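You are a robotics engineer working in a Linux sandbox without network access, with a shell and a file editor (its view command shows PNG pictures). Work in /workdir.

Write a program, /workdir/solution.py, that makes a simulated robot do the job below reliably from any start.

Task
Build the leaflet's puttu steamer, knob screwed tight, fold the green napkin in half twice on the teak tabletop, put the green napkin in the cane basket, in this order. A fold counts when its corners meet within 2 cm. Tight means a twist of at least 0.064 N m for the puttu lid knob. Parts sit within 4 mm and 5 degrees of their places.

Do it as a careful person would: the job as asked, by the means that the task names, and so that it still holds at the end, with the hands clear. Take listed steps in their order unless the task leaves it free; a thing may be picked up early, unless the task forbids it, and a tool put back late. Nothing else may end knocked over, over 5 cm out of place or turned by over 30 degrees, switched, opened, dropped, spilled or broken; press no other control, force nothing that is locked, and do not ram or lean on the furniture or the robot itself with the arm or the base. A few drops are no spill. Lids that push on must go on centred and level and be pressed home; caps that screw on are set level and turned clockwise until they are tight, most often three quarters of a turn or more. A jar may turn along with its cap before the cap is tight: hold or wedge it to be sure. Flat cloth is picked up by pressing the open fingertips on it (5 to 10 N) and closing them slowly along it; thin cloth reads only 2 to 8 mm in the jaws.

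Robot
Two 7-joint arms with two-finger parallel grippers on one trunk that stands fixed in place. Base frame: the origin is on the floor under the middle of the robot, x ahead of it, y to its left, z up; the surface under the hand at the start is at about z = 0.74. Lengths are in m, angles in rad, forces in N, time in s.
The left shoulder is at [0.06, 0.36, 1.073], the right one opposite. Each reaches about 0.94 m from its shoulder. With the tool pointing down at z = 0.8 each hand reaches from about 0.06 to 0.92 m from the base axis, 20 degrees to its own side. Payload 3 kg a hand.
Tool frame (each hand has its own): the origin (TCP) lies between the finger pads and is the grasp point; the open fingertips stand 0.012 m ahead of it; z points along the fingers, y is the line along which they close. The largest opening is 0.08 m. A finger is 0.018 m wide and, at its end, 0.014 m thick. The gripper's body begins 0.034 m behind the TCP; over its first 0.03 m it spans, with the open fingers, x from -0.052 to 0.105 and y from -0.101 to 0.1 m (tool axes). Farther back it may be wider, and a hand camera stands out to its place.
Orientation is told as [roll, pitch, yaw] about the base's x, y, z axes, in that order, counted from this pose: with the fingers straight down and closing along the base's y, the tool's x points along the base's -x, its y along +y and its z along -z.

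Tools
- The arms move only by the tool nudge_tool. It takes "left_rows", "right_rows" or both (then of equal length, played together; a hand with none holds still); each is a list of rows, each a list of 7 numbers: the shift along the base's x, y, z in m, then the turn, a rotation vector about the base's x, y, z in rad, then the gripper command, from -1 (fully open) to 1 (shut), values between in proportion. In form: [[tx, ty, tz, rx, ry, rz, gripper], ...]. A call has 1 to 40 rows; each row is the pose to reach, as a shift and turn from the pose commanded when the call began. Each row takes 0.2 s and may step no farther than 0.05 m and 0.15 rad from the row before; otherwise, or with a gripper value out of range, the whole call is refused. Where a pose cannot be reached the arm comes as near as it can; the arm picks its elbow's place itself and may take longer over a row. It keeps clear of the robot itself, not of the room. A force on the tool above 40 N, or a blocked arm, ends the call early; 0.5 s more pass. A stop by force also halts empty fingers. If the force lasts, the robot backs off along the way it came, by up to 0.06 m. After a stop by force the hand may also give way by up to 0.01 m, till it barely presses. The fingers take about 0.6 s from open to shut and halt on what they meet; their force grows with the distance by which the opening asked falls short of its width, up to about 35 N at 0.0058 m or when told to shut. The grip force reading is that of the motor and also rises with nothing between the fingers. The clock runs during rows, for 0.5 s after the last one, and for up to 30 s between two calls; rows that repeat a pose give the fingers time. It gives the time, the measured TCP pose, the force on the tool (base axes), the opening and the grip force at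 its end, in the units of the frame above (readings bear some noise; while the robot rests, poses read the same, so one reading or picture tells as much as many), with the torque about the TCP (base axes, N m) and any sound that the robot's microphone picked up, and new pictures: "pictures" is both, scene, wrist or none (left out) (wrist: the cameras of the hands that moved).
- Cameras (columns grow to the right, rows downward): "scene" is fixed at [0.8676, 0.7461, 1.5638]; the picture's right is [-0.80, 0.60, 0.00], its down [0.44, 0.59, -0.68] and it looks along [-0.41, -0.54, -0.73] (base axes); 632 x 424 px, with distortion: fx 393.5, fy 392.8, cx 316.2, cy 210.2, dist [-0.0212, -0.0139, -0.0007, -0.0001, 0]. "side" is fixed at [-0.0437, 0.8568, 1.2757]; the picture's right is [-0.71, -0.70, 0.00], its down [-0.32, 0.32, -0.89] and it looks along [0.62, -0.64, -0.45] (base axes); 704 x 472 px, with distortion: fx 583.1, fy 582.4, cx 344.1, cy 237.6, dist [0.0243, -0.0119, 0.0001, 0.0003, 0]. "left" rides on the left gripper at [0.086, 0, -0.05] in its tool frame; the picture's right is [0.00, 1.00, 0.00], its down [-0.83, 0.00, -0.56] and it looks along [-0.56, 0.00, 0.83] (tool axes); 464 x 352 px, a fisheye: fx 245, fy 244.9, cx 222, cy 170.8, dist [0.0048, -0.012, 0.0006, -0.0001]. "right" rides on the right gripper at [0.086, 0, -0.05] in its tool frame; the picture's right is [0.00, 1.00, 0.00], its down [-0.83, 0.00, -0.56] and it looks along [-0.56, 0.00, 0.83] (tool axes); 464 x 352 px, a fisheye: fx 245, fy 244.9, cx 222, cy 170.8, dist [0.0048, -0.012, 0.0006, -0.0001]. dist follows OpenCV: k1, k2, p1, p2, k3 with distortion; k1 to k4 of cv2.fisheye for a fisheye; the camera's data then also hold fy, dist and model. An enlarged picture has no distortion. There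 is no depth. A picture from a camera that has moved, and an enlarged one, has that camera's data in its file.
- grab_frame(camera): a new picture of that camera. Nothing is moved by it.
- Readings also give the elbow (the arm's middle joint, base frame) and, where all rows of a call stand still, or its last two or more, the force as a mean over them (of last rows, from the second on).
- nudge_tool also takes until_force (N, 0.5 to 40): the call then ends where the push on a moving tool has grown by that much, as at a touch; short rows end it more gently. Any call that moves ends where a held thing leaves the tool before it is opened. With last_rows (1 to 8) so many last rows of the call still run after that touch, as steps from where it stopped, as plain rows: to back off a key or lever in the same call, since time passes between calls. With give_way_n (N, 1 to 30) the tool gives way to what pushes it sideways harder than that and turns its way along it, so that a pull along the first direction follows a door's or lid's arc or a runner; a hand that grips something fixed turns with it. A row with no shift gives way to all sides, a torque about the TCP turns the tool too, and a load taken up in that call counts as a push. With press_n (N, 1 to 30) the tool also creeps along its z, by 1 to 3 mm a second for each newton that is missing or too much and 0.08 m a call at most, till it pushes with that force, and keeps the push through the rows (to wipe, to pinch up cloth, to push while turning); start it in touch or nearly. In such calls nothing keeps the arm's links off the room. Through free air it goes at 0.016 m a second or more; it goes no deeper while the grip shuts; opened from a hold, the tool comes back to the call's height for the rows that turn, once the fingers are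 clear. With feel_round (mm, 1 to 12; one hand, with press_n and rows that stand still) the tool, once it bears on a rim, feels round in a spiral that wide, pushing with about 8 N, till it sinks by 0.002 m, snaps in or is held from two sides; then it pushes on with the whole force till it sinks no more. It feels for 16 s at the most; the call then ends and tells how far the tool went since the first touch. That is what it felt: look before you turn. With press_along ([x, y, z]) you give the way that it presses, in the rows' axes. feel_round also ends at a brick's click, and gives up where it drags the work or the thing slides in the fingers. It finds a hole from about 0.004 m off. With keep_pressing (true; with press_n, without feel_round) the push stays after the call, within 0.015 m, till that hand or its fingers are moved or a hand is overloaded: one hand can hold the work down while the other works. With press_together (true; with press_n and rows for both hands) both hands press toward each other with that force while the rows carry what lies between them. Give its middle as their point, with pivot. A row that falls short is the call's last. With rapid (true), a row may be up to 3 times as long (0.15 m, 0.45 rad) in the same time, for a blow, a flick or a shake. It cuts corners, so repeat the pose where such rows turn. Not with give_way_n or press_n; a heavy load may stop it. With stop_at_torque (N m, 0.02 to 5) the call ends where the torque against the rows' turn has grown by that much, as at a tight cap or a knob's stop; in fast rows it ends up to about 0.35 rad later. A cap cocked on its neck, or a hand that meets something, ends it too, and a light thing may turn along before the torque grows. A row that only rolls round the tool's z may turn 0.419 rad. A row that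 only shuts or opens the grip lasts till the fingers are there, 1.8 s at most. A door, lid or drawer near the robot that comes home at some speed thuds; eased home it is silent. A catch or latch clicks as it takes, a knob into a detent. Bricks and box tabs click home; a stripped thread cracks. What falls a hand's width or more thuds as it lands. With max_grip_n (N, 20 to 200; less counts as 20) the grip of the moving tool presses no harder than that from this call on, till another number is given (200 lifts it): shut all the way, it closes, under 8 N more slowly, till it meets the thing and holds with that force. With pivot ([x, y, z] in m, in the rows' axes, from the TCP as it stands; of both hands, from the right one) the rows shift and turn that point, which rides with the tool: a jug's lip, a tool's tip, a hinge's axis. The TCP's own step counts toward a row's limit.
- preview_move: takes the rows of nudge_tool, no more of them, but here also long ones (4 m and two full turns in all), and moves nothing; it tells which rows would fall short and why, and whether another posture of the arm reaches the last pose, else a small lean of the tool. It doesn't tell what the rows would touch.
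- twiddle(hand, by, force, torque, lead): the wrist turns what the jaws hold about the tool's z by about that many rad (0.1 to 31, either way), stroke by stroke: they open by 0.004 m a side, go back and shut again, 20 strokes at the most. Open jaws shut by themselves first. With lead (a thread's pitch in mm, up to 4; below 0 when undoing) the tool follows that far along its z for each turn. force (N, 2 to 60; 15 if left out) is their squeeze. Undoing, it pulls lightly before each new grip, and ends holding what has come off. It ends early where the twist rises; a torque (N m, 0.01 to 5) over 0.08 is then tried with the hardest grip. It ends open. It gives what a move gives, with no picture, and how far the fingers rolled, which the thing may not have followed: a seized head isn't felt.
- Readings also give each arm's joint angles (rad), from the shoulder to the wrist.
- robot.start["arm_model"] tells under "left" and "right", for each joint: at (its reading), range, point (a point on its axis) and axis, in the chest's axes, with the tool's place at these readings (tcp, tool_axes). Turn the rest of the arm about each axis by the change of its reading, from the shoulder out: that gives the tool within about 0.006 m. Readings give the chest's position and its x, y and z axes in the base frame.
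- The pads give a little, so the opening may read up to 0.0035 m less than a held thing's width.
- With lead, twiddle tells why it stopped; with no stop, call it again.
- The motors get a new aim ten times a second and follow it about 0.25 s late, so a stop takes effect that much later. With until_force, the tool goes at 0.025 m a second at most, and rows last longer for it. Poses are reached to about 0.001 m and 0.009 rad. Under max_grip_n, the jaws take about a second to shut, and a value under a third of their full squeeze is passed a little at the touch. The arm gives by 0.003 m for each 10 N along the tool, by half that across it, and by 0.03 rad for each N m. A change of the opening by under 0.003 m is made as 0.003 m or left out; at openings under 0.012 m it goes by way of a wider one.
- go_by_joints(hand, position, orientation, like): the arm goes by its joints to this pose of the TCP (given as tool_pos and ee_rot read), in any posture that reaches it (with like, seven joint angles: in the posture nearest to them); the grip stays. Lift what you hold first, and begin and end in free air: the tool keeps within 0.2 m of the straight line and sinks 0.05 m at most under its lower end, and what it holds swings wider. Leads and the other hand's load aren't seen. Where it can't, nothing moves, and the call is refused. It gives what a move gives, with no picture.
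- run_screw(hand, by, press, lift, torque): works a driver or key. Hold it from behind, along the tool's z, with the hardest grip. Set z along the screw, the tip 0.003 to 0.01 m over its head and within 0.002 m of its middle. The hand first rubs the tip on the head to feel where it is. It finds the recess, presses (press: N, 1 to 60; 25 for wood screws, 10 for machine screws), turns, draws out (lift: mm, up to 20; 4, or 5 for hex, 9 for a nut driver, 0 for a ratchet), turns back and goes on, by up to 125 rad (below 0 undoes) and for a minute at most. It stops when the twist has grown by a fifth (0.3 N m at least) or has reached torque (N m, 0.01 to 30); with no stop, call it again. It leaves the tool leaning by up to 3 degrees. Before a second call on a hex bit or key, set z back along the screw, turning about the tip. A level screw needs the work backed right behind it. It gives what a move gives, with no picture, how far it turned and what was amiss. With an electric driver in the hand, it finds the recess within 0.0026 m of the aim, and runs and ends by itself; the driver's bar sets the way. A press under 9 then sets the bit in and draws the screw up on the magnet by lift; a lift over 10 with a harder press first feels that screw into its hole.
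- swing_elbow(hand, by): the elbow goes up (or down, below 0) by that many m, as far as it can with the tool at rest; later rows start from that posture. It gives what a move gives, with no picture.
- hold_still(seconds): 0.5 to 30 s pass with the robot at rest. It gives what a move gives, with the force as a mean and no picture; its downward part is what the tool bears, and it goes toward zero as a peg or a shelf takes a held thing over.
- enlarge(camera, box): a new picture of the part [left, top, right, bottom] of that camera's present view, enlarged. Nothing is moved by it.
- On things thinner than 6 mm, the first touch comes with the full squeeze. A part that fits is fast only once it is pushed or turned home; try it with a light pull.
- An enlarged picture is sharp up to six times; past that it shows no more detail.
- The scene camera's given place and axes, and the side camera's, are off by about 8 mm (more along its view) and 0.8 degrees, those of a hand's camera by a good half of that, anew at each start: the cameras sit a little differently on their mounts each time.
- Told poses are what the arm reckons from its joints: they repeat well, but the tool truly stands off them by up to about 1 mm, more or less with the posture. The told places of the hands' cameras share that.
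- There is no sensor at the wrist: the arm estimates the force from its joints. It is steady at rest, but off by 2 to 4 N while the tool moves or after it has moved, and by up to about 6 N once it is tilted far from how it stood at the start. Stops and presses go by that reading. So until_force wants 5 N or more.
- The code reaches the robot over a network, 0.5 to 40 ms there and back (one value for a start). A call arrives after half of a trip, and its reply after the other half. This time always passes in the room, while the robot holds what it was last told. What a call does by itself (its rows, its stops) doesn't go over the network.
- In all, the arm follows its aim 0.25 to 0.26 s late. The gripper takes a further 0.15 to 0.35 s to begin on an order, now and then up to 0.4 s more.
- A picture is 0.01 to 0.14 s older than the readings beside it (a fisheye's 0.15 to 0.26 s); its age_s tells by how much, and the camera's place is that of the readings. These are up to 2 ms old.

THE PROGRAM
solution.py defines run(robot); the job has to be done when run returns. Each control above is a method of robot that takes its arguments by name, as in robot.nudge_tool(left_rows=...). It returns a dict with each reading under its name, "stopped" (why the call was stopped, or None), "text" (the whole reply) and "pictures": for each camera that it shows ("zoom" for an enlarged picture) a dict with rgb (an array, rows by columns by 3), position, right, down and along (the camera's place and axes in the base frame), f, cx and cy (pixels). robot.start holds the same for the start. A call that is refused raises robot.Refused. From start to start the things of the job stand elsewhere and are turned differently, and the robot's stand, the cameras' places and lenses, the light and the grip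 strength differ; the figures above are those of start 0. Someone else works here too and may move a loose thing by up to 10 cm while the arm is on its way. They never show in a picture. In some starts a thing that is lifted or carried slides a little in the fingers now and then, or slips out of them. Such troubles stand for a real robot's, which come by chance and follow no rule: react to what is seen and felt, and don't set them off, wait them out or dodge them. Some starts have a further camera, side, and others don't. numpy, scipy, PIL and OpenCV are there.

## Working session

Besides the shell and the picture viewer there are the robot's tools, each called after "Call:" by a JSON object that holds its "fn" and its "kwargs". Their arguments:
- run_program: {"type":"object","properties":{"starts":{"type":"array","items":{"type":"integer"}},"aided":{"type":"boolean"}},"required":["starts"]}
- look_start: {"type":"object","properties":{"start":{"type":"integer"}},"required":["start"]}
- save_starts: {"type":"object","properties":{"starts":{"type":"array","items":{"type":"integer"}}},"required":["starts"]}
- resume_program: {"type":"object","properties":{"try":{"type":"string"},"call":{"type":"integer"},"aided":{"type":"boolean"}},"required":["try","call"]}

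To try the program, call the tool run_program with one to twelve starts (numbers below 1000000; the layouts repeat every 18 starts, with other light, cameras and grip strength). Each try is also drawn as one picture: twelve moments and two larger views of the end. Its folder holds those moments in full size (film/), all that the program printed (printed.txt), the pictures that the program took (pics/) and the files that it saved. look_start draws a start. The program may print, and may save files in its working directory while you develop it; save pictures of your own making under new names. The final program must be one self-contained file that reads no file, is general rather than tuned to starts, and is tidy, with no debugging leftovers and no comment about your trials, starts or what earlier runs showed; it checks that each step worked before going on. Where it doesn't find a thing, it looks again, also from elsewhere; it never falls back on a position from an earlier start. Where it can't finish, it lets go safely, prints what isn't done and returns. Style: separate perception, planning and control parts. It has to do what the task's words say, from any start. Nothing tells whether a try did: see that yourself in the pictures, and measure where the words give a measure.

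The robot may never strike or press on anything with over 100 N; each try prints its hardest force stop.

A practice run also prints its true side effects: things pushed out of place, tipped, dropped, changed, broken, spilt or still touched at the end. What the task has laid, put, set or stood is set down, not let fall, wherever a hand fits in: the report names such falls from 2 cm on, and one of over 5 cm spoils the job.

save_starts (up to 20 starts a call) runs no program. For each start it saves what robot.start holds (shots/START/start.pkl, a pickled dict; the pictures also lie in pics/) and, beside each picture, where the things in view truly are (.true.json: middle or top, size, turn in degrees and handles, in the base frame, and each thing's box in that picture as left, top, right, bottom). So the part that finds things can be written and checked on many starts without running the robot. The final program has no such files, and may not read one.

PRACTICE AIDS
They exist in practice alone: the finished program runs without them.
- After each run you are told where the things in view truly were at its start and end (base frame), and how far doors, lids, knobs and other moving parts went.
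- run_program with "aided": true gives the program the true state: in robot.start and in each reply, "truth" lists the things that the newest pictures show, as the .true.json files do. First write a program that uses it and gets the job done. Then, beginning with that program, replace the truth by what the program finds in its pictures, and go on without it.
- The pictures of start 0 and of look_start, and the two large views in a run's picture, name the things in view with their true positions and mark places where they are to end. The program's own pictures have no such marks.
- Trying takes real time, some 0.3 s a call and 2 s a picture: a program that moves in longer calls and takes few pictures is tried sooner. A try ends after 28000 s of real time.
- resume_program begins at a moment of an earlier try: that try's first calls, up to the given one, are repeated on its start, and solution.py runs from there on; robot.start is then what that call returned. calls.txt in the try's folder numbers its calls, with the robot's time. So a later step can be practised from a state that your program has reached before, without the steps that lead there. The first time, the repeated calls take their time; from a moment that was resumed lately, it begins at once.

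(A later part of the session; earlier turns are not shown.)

Call:
{"fn": "run_program", "kwargs": {"starts": [180,181,182,183,184,186,187,188,189,191,193,194], "aided": true}}

```text
start 180: the program ran to its end; ended at 442 s after 257 calls; force stops 1, the hardest at 40 N; side effects: none; picture: runs/056_start180/film.png
truly, at the start (base frame, m): puttu pot middle [0.541, 0.308, 0.799], turned -25.0 degrees; steam nozzle middle [0.374, 0.277, 0.772], turned 92.0 degrees; sieve disc middle [0.659, 0.395, 0.764], turned 101.0 degrees; puttu cup lid middle [0.564, 0.476, 0.77], turned -167.0 degrees; puttu cup middle [0.405, 0.494, 0.781], turned 59.0 degrees; puttu lid knob middle [0.397, 0.352, 0.759], turned -100.0 degrees; green napkin middle [0.493, -0.022, 0.764], its own corners [[0.524, -0.028, 0.741], [0.47, 0.064, 0.741], [0.427, 0.028, 0.757], [0.575, -0.16, 0.754]], 18% lying open; teak tabletop top [0.685, 0.003, 0.74], turned -90.0 degrees; cane basket top [0.485, -0.308, 0.745], turned -98.0 degrees; yellow prep board middle [0.497, 0.361, 0.745], turned -88.0 degrees; puttu steamer leaflet middle [0.845, 0.402, 0.873], turned -75.0 degrees; cane basket middle [0.485, -0.308, 0.757], turned -98.0 degrees
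truly, at the end (base frame, m): puttu pot middle [0.549, 0.69, 0.789], turned -24.0 degrees; steam nozzle middle [0.374, 0.277, 0.772], turned 92.0 degrees; sieve disc middle [0.659, 0.395, 0.764], turned 101.0 degrees; puttu cup lid middle [0.564, 0.476, 0.77], turned -167.0 degrees; puttu cup middle [0.405, 0.494, 0.781], turned 59.0 degrees; puttu lid knob middle [0.397, 0.352, 0.759], turned -100.0 degrees; green napkin middle [0.48, -0.297, 0.753], its own corners [[0.541, -0.396, 0.759], [0.506, -0.378, 0.75], [0.45, -0.201, 0.746], [0.515, -0.418, 0.753]], 24% lying open; teak tabletop top [0.685, 0.003, 0.74], turned -90.0 degrees; cane basket top [0.485, -0.308, 0.745], turned -98.0 degrees; cane basket middle [0.485, -0.308, 0.757], turned -98.0 degrees
a layer stayed on the table
a layer stayed on the table
a layer stayed on the table

start 181: the program ran to its end; ended at 652 s after 344 calls; force stops 3, the hardest at 40 N; side effects: none; picture: runs/056_start181/film.png
truly, at the start (base frame, m): puttu pot middle [0.554, 0.43, 0.799], turned -33.0 degrees; steam nozzle middle [0.418, 0.459, 0.772], turned 89.0 degrees; sieve disc middle [0.722, 0.517, 0.761], turned 92.0 degrees; puttu cup lid middle [0.609, 0.65, 0.77], turned -153.0 degrees; puttu cup middle [0.465, 0.614, 0.781], turned 179.0 degrees; puttu lid knob middle [0.409, 0.549, 0.759], turned 89.0 degrees; green napkin middle [0.588, 0.264, 0.764], its own corners [[0.602, 0.251, 0.742], [0.609, 0.36, 0.741], [0.546, 0.337, 0.743], [0.598, 0.12, 0.747]], 18% lying open; teak tabletop top [0.735, 0.203, 0.74], turned -90.0 degrees; cane basket top [0.511, -0.164, 0.745], turned -77.0 degrees; cane basket middle [0.511, -0.164, 0.757], turned -77.0 degrees; yellow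 prep board middle [0.544, 0.538, 0.745], turned -91.0 degrees
truly, at the end (base frame, m): puttu pot middle [0.441, 0.847, 0.789], turned -33.0 degrees; steam nozzle middle [0.416, 0.461, 0.772], turned 89.0 degrees; sieve disc middle [0.722, 0.517, 0.761], turned 92.0 degrees; puttu cup lid middle [0.608, 0.651, 0.77], turned -154.0 degrees; puttu cup middle [0.464, 0.615, 0.781], turned 179.0 degrees; puttu lid knob middle [0.408, 0.551, 0.759], turned 89.0 degrees; green napkin middle [0.56, 0.189, 0.745], its own corners [[0.473, 0.065, 0.745], [0.686, 0.033, 0.748], [0.766, 0.3, 0.747], [0.463, 0.361, 0.74]], 73% lying open; teak tabletop top [0.735, 0.203, 0.74], turned -90.0 degrees; cane basket top [0.511, -0.164, 0.745], turned -77.0 degrees; cane basket middle [0.511, -0.164, 0.757], turned -77.0 degrees
a layer stayed on the table
a layer stayed on the table
a layer stayed on the table
a layer stayed on the table
Fold 1 is not neat and has to be made again.

start 182: the program ran to its end; ended at 668 s after 278 calls; force stops 0; side effects: none; picture: runs/056_start182/film.png
truly, at the start (base frame, m): puttu pot middle [0.541, 0.332, 0.799], turned -93.0 degrees; steam nozzle middle [0.411, 0.259, 0.77], turned -131.0 degrees; sieve disc middle [0.663, 0.271, 0.764], turned -3.0 degrees; puttu cup lid middle [0.65, 0.476, 0.77], turned -144.0 degrees; puttu cup middle [0.468, 0.471, 0.781], turned 177.0 degrees; puttu lid knob middle [0.695, 0.349, 0.759], turned 121.0 degrees; green napkin middle [0.605, 0.083, 0.763], its own corners [[0.636, 0.076, 0.74], [0.596, 0.179, 0.741], [0.554, 0.149, 0.754], [0.68, -0.015, 0.743]], 20% lying open; teak tabletop top [0.735, 0.053, 0.74], turned -90.0 degrees; cane basket top [0.551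, -0.253, 0.745], turned -101.0 degrees; yellow prep board middle [0.544, 0.392, 0.745], turned -93.0 degrees; cane basket middle [0.551, -0.253, 0.757], turned -101.0 degrees
truly, at the end (base frame, m): puttu pot middle [0.558, 0.722, 0.789], turned -92.0 degrees; steam nozzle middle [0.411, 0.259, 0.77], turned -131.0 degrees; sieve disc middle [0.663, 0.271, 0.764], turned -3.0 degrees; puttu cup lid middle [0.65, 0.476, 0.77], turned -144.0 degrees; puttu cup middle [0.468, 0.471, 0.781], turned 177.0 degrees; puttu lid knob middle [0.695, 0.349, 0.759], turned 121.0 degrees; green napkin middle [0.68, -0.005, 0.75], its own corners [[0.698, 0.012, 0.741], [0.799, -0.13, 0.741], [0.625, -0.021, 0.741], [0.492, 0.054, 0.741]], 42% lying open; teak tabletop top [0.735, 0.053, 0.74], turned -90.0 degrees; cane basket top [0.551, -0.253, 0.745], turned -101.0 degrees; cane basket middle [0.551, -0.253, 0.757], turned -101.0 degrees

start 183: the program ran to its end; ended at 615 s after 310 calls; force stops 0; side effects: none; picture: runs/056_start183/film.png
truly, at the start (base frame, m): puttu pot middle [0.482, 0.342, 0.799], turned -89.0 degrees; steam nozzle middle [0.348, 0.291, 0.772], turned -76.0 degrees; sieve disc middle [0.622, 0.361, 0.764], turned 5.0 degrees; puttu cup lid middle [0.543, 0.541, 0.768], turned 137.0 degrees; puttu cup middle [0.367, 0.497, 0.781], turned 173.0 degrees; puttu lid knob middle [0.387, 0.388, 0.759], turned 102.0 degrees; green napkin middle [0.569, 0.015, 0.762], its own corners [[0.592, 0.004, 0.741], [0.597, 0.109, 0.741], [0.552, 0.096, 0.742], [0.497, -0.102, 0.741]], 22% lying open; teak tabletop top [0.685, 0.053, 0.74], turned -90.0 degrees; cane basket top [0.53, -0.283, 0.745], turned -83.0 degrees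; yellow prep board middle [0.481, 0.402, 0.745], turned -89.0 degrees; cane basket middle [0.53, -0.283, 0.757], turned -83.0 degrees
truly, at the end (base frame, m): puttu pot middle [0.387, 0.732, 0.789], turned -89.0 degrees; steam nozzle middle [0.348, 0.291, 0.772], turned -76.0 degrees; sieve disc middle [0.622, 0.361, 0.764], turned 5.0 degrees; puttu cup lid middle [0.543, 0.541, 0.768], turned 137.0 degrees; puttu cup middle [0.367, 0.497, 0.781], turned 173.0 degrees; puttu lid knob middle [0.387, 0.388, 0.759], turned 102.0 degrees; green napkin middle [0.606, 0.062, 0.743], its own corners [[0.433, 0.24, 0.741], [0.434, -0.106, 0.741], [0.781, -0.102, 0.743], [0.763, 0.213, 0.741]], 92% lying open; teak tabletop top [0.685, 0.053, 0.74], turned -90.0 degrees; cane basket top [0.529, -0.289, 0.745], turned -83.0 degrees; cane basket middle [0.529, -0.289, 0.757], turned -83.0 degrees
a layer stayed on the table
Fold 2 is not neat and has to be made again.
Fold 1 is not neat and has to be made again.

start 184: the program ran to its end; ended at 601 s after 361 calls; force stops 10, the hardest at 40 N; side effects: none; picture: runs/056_start184/film.png
truly, at the start (base frame, m): puttu pot middle [0.436, 0.377, 0.799], turned -89.0 degrees; steam nozzle middle [0.293, 0.362, 0.772], turned -133.0 degrees; sieve disc middle [0.595, 0.319, 0.764], turned 137.0 degrees; puttu cup lid middle [0.579, 0.486, 0.77], turned -108.0 degrees; puttu cup middle [0.362, 0.573, 0.781], turned 54.0 degrees; puttu lid knob middle [0.3, 0.446, 0.759], turned 91.0 degrees; green napkin middle [0.431, 0.057, 0.762], its own corners [[0.456, 0.057, 0.741], [0.423, 0.158, 0.741], [0.382, 0.112, 0.771], [0.447, -0.089, 0.741]], 23% lying open; teak tabletop top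 [0.635, 0.103, 0.74], turned -90.0 degrees; cane basket top [0.417, -0.27, 0.745], turned -77.0 degrees; yellow prep board middle [0.435, 0.437, 0.745], turned -89.0 degrees; cane basket middle [0.417, -0.27, 0.757], turned -77.0 degrees
truly, at the end (base frame, m): puttu pot middle [0.529, 0.767, 0.789], turned -90.0 degrees; steam nozzle middle [0.293, 0.362, 0.772], turned -133.0 degrees; sieve disc middle [0.595, 0.319, 0.764], turned 137.0 degrees; puttu cup lid middle [0.579, 0.486, 0.77], turned -108.0 degrees; puttu cup middle [0.362, 0.573, 0.781], turned 54.0 degrees; puttu lid knob middle [0.3, 0.446, 0.759], turned 91.0 degrees; green napkin middle [0.417, -0.265, 0.75], its own corners [[0.334, -0.195, 0.746], [0.331, -0.205, 0.766], [0.312, -0.216, 0.751], [0.331, -0.199, 0.756]], 25% lying open; teak tabletop top [0.635, 0.103, 0.74], turned -90.0 degrees; cane basket top [0.417, -0.27, 0.745], turned -77.0 degrees; cane basket middle [0.417, -0.27, 0.757], turned -77.0 degrees
a layer stayed on the table
a hand did not get to its place (out of reach)
a layer stayed on the table
a layer stayed on the table
a layer stayed on the table
a layer stayed on the table

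start 186: the program ran to its end; ended at 873 s after 445 calls; force stops 0; side effects: none; picture: runs/056_start186/film.png
truly, at the start (base frame, m): puttu pot middle [0.529, 0.281, 0.799], turned 168.0 degrees; steam nozzle middle [0.344, 0.236, 0.772], turned 178.0 degrees; sieve disc middle [0.643, 0.299, 0.764], turned 45.0 degrees; puttu cup lid middle [0.604, 0.462, 0.77], turned 48.0 degrees; puttu cup middle [0.43, 0.474, 0.781], turned -150.0 degrees; puttu lid knob middle [0.367, 0.347, 0.759], turned -88.0 degrees; green napkin middle [0.537, -0.062, 0.766], its own corners [[0.569, -0.07, 0.74], [0.563, 0.037, 0.741], [0.505, 0.014, 0.749], [0.549, -0.2, 0.756]], 22% lying open; teak tabletop top [0.685, 0.003, 0.74], turned -90.0 degrees; cane basket top [0.482, -0.298, 0.745], turned -86.0 degrees; yellow prep board middle [0.484, 0.35, 0.745], turned -94.0 degrees; cane basket middle [0.482, -0.298, 0.757], turned -86.0 degrees
truly, at the end (base frame, m): puttu pot middle [0.563, 0.68, 0.789], turned 169.0 degrees; steam nozzle middle [0.34, 0.242, 0.772], turned 177.0 degrees; sieve disc middle [0.639, 0.301, 0.764], turned 44.0 degrees; puttu cup lid middle [0.604, 0.464, 0.77], turned 47.0 degrees; puttu cup middle [0.394, 0.512, 0.764], turned -159.0 degrees; puttu lid knob middle [0.364, 0.354, 0.759], turned -89.0 degrees; green napkin middle [0.467, 0.05, 0.745], its own corners [[0.654, 0.006, 0.747], [0.477, 0.294, 0.751], [0.559, -0.009, 0.741], [0.353, -0.157, 0.76]], 59% lying open; teak tabletop top [0.685, 0.003, 0.74], turned -90.0 degrees; cane basket top [0.486, -0.299, 0.745], turned -87.0 degrees; cane basket middle [0.486, -0.299, 0.757], turned -87.0 degrees
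a layer stayed on the table
Fold 2 is not neat and has to be made again.
Fold 1 is not neat and has to be made again.

start 187: the program ran to its end; ended at 663 s after 316 calls; force stops 0; side effects: none; picture: runs/056_start187/film.png
truly, at the start (base frame, m): puttu pot middle [0.539, 0.467, 0.799], turned 95.0 degrees; steam nozzle middle [0.403, 0.416, 0.769], turned 111.0 degrees; sieve disc middle [0.542, 0.584, 0.764], turned -88.0 degrees; puttu cup lid middle [0.629, 0.636, 0.77], turned 92.0 degrees; puttu cup middle [0.484, 0.662, 0.781], turned -1.0 degrees; puttu lid knob middle [0.652, 0.565, 0.759], turned 10.0 degrees; green napkin middle [0.527, 0.17, 0.763], its own corners [[0.539, 0.153, 0.741], [0.572, 0.247, 0.741], [0.508, 0.251, 0.741], [0.486, 0.023, 0.778]], 20% lying open; teak tabletop top [0.735, 0.203, 0.74], turned -90.0 degrees; cane basket top [0.522, -0.086, 0.745], turned -80.0 degrees; yellow prep board middle [0.536, 0.562, 0.745], turned -88.0 degrees; cane basket middle [0.522, -0.086, 0.757], turned -80.0 degrees
truly, at the end (base frame, m): puttu pot middle [0.444, 0.841, 0.789], turned 94.0 degrees; steam nozzle middle [0.404, 0.415, 0.769], turned 110.0 degrees; sieve disc middle [0.543, 0.583, 0.764], turned -87.0 degrees; puttu cup lid middle [0.629, 0.636, 0.77], turned 92.0 degrees; puttu cup middle [0.485, 0.661, 0.781], turned 0.0 degrees; puttu lid knob middle [0.653, 0.565, 0.759], turned 10.0 degrees; green napkin middle [0.466, 0.253, 0.748], its own corners [[0.526, 0.425, 0.768], [0.561, 0.218, 0.761], [0.425, 0.022, 0.758], [0.428, 0.272, 0.74]], 32% lying open; teak tabletop top [0.735, 0.203, 0.74], turned -90.0 degrees; cane basket top [0.522, -0.086, 0.745], turned -80.0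 degrees
the napkin slipped out of the fingers
the hands could not follow their way

start 188: the program ran to its end; ended at 609 s after 267 calls; force stops 0; side effects: none; picture: runs/056_start188/film.png
truly, at the start (base frame, m): puttu pot middle [0.539, 0.408, 0.799], turned 170.0 degrees; steam nozzle middle [0.406, 0.358, 0.77], turned -66.0 degrees; sieve disc middle [0.698, 0.37, 0.764], turned -85.0 degrees; puttu cup lid middle [0.602, 0.603, 0.77], turned 164.0 degrees; puttu cup middle [0.448, 0.68, 0.764], turned 42.0 degrees; puttu lid knob middle [0.757, 0.571, 0.749], turned 129.0 degrees; green napkin middle [0.622, 0.183, 0.762], its own corners [[0.646, 0.171, 0.741], [0.645, 0.279, 0.741], [0.575, 0.255, 0.759], [0.611, 0.043, 0.741]], 21% lying open; teak tabletop top [0.735, 0.153, 0.74], turned -90.0 degrees; cane basket top [0.519, -0.169, 0.745], turned -86.0 degrees; yellow prep board middle [0.535, 0.496, 0.745], turned -91.0 degrees; cane basket middle [0.519, -0.169, 0.757], turned -86.0 degrees
truly, at the end (base frame, m): puttu pot middle [0.443, 0.824, 0.789], turned 175.0 degrees; steam nozzle middle [0.406, 0.358, 0.77], turned -66.0 degrees; sieve disc middle [0.698, 0.37, 0.764], turned -85.0 degrees; puttu cup lid middle [0.602, 0.603, 0.77], turned 164.0 degrees; puttu cup middle [0.448, 0.68, 0.764], turned 42.0 degrees; puttu lid knob middle [0.757, 0.571, 0.749], turned 129.0 degrees; green napkin middle [0.662, 0.277, 0.751], its own corners [[0.732, 0.492, 0.741], [0.59, 0.268, 0.741], [0.665, 0.051, 0.743], [0.694, 0.249, 0.741]], 39% lying open; teak tabletop top [0.735, 0.153, 0.74], turned -90.0 degrees; cane basket top [0.519, -0.169, 0.745], turned -86.0 degrees; cane basket middle [0.519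, -0.169, 0.757], turned -86.0 degrees

start 189: the program ran to its end; ended at 607 s after 332 calls; force stops 1, the hardest at 40 N; side effects: none; picture: runs/056_start189/film.png
truly, at the start (base frame, m): puttu pot middle [0.572, 0.367, 0.799], turned 49.0 degrees; steam nozzle middle [0.427, 0.366, 0.772], turned 94.0 degrees; sieve disc middle [0.71, 0.441, 0.764], turned 108.0 degrees; puttu cup lid middle [0.626, 0.565, 0.77], turned -162.0 degrees; puttu cup middle [0.486, 0.523, 0.781], turned -176.0 degrees; puttu lid knob middle [0.378, 0.434, 0.759], turned -135.0 degrees; green napkin middle [0.516, 0.07, 0.76], its own corners [[0.542, 0.069, 0.741], [0.519, 0.167, 0.741], [0.463, 0.122, 0.759], [0.549, -0.071, 0.741]], 21% lying open; teak tabletop top [0.735, 0.103, 0.74], turned -90.0 degrees; cane basket top [0.532, -0.24, 0.745], turned -88.0 degrees; yellow prep board middle [0.546, 0.455, 0.745], turned -86.0 degrees; cane basket middle [0.532, -0.24, 0.757], turned -88.0 degrees
truly, at the end (base frame, m): puttu pot middle [0.438, 0.786, 0.789], turned 47.0 degrees; steam nozzle middle [0.427, 0.366, 0.772], turned 94.0 degrees; sieve disc middle [0.71, 0.441, 0.764], turned 108.0 degrees; puttu cup lid middle [0.626, 0.565, 0.77], turned -162.0 degrees; puttu cup middle [0.486, 0.523, 0.781], turned -176.0 degrees; puttu lid knob middle [0.378, 0.434, 0.759], turned -135.0 degrees; green napkin middle [0.52, -0.241, 0.755], its own corners [[0.448, -0.327, 0.746], [0.461, -0.334, 0.76], [0.458, -0.322, 0.761], [0.464, -0.304, 0.745]], 23% lying open; teak tabletop top [0.735, 0.103, 0.74], turned -90.0 degrees; cane basket top [0.532, -0.24, 0.745], turned -88.0 degrees; cane basket middle [0.532, -0.24, 0.757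], turned -88.0 degrees
a layer stayed on the table
a layer stayed on the table
a layer stayed on the table
a layer stayed on the table

start 191: the program ran to its end; ended at 560 s after 235 calls; force stops 0; side effects: none; picture: runs/056_start191/film.png
truly, at the start (base frame, m): puttu pot middle [0.536, 0.422, 0.799], turned -92.0 degrees; steam nozzle middle [0.377, 0.369, 0.772], turned -154.0 degrees; sieve disc middle [0.696, 0.388, 0.764], turned 109.0 degrees; puttu cup lid middle [0.629, 0.564, 0.77], turned 78.0 degrees; puttu cup middle [0.49, 0.593, 0.781], turned -117.0 degrees; puttu lid knob middle [0.406, 0.48, 0.759], turned -18.0 degrees; green napkin middle [0.537, 0.09, 0.763], its own corners [[0.554, 0.08, 0.741], [0.578, 0.192, 0.741], [0.528, 0.176, 0.755], [0.504, -0.038, 0.745]], 23% lying open; teak tabletop top [0.735, 0.153, 0.74], turned -90.0 degrees; cane basket top [0.553, -0.131, 0.745], turned -89.0 degrees; yellow prep board middle [0.538, 0.482, 0.745], turned -92.0 degrees; cane basket middle [0.553, -0.131, 0.757], turned -89.0 degrees
truly, at the end (base frame, m): puttu pot middle [0.441, 0.812, 0.789], turned -92.0 degrees; steam nozzle middle [0.377, 0.369, 0.772], turned -154.0 degrees; sieve disc middle [0.696, 0.388, 0.764], turned 109.0 degrees; puttu cup lid middle [0.629, 0.564, 0.77], turned 78.0 degrees; puttu cup middle [0.49, 0.593, 0.781], turned -117.0 degrees; puttu lid knob middle [0.406, 0.48, 0.759], turned -18.0 degrees; green napkin middle [0.661, 0.101, 0.748], its own corners [[0.506, 0.066, 0.76], [0.808, 0.115, 0.741], [0.819, 0.105, 0.741], [0.556, 0.135, 0.74]], 34% lying open; teak tabletop top [0.735, 0.153, 0.74], turned -90.0 degrees; cane basket top [0.553, -0.131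, 0.745], turned -89.0 degrees
a pinch came up empty

start 193: the program ran to its end; ended at 639 s after 318 calls; force stops 1, the hardest at 40 N; side effects: none; picture: runs/056_start193/film.png
truly, at the start (base frame, m): puttu pot middle [0.502, 0.342, 0.799], turned 16.0 degrees; steam nozzle middle [0.346, 0.318, 0.772], turned -48.0 degrees; sieve disc middle [0.624, 0.39, 0.764], turned -156.0 degrees; puttu cup lid middle [0.618, 0.549, 0.77], turned -38.0 degrees; puttu cup middle [0.325, 0.561, 0.781], turned 98.0 degrees; puttu lid knob middle [0.396, 0.593, 0.752], turned 5.0 degrees; green napkin middle [0.551, 0.118, 0.766], its own corners [[0.583, 0.115, 0.741], [0.552, 0.223, 0.741], [0.504, 0.175, 0.768], [0.573, -0.035, 0.746]], 19% lying open; teak tabletop top [0.685, 0.103, 0.74], turned -90.0 degrees; cane basket top [0.469, -0.217, 0.745], turned -103.0 degrees; yellow prep board middle [0.496, 0.441, 0.745], turned -88.0 degrees; cane basket middle [0.469, -0.217, 0.757], turned -103.0 degrees
truly, at the end (base frame, m): puttu pot middle [0.51, 0.772, 0.789], turned 17.0 degrees; steam nozzle middle [0.346, 0.318, 0.772], turned -48.0 degrees; sieve disc middle [0.623, 0.39, 0.764], turned -156.0 degrees; puttu cup lid middle [0.618, 0.549, 0.77], turned -38.0 degrees; puttu cup middle [0.325, 0.561, 0.781], turned 98.0 degrees; puttu lid knob middle [0.396, 0.593, 0.752], turned 5.0 degrees; green napkin middle [0.525, 0.063, 0.743], its own corners [[0.366, 0.171, 0.741], [0.411, 0.155, 0.755], [0.707, 0.102, 0.759], [0.68, 0.088, 0.741]], 48% lying open; teak tabletop top [0.685, 0.103, 0.74], turned -90.0 degrees; cane basket top [0.475, -0.218, 0.745], turned -93.0 degrees; cane basket middle [0.475, -0.218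, 0.757], turned -93.0 degrees
the napkin slipped out of the fingers
the napkin slipped out of the fingers
the napkin slipped out of the fingers
a layer stayed on the table
the hands have no room for the second fold

start 194: the program ran to its end; ended at 645 s after 329 calls; force stops 2, the hardest at 40 N; side effects: none; picture: runs/056_start194/film.png
truly, at the start (base frame, m): puttu pot middle [0.531, 0.443, 0.799], turned -88.0 degrees; steam nozzle middle [0.378, 0.429, 0.77], turned 105.0 degrees; sieve disc middle [0.683, 0.508, 0.764], turned 0.0 degrees; puttu cup lid middle [0.671, 0.64, 0.77], turned -57.0 degrees; puttu cup middle [0.52, 0.69, 0.781], turned 167.0 degrees; puttu lid knob middle [0.488, 0.551, 0.759], turned -145.0 degrees; green napkin middle [0.555, 0.138, 0.765], its own corners [[0.577, 0.116, 0.741], [0.575, 0.222, 0.741], [0.521, 0.215, 0.743], [0.493, -0.001, 0.741]], 18% lying open; teak tabletop top [0.735, 0.203, 0.74], turned -90.0 degrees; cane basket top [0.591, -0.152, 0.745], turned -89.0 degrees; yellow prep board middle [0.536, 0.564, 0.745], turned -92.0 degrees; cane basket middle [0.591, -0.152, 0.757], turned -89.0 degrees
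truly, at the end (base frame, m): puttu pot middle [0.441, 0.853, 0.789], turned -89.0 degrees; steam nozzle middle [0.376, 0.429, 0.77], turned 106.0 degrees; sieve disc middle [0.683, 0.508, 0.764], turned 0.0 degrees; puttu cup lid middle [0.671, 0.64, 0.77], turned -57.0 degrees; puttu cup middle [0.52, 0.69, 0.781], turned 167.0 degrees; puttu lid knob middle [0.488, 0.551, 0.759], turned -145.0 degrees; green napkin middle [0.625, 0.171, 0.742], its own corners [[0.801, -0.001, 0.745], [0.456, 0.003, 0.741], [0.454, 0.344, 0.741], [0.778, 0.32, 0.756]], 96% lying open; teak tabletop top [0.735, 0.203, 0.74], turned -90.0 degrees; cane basket top [0.591, -0.153, 0.745], turned -89.0 degrees; cane basket middle [0.591, -0.153, 0.757], turned -89.0 degrees
a layer stayed on the table
Fold 2 is not neat and has to be made again.
Fold 1 is not neat and has to be made again.
```

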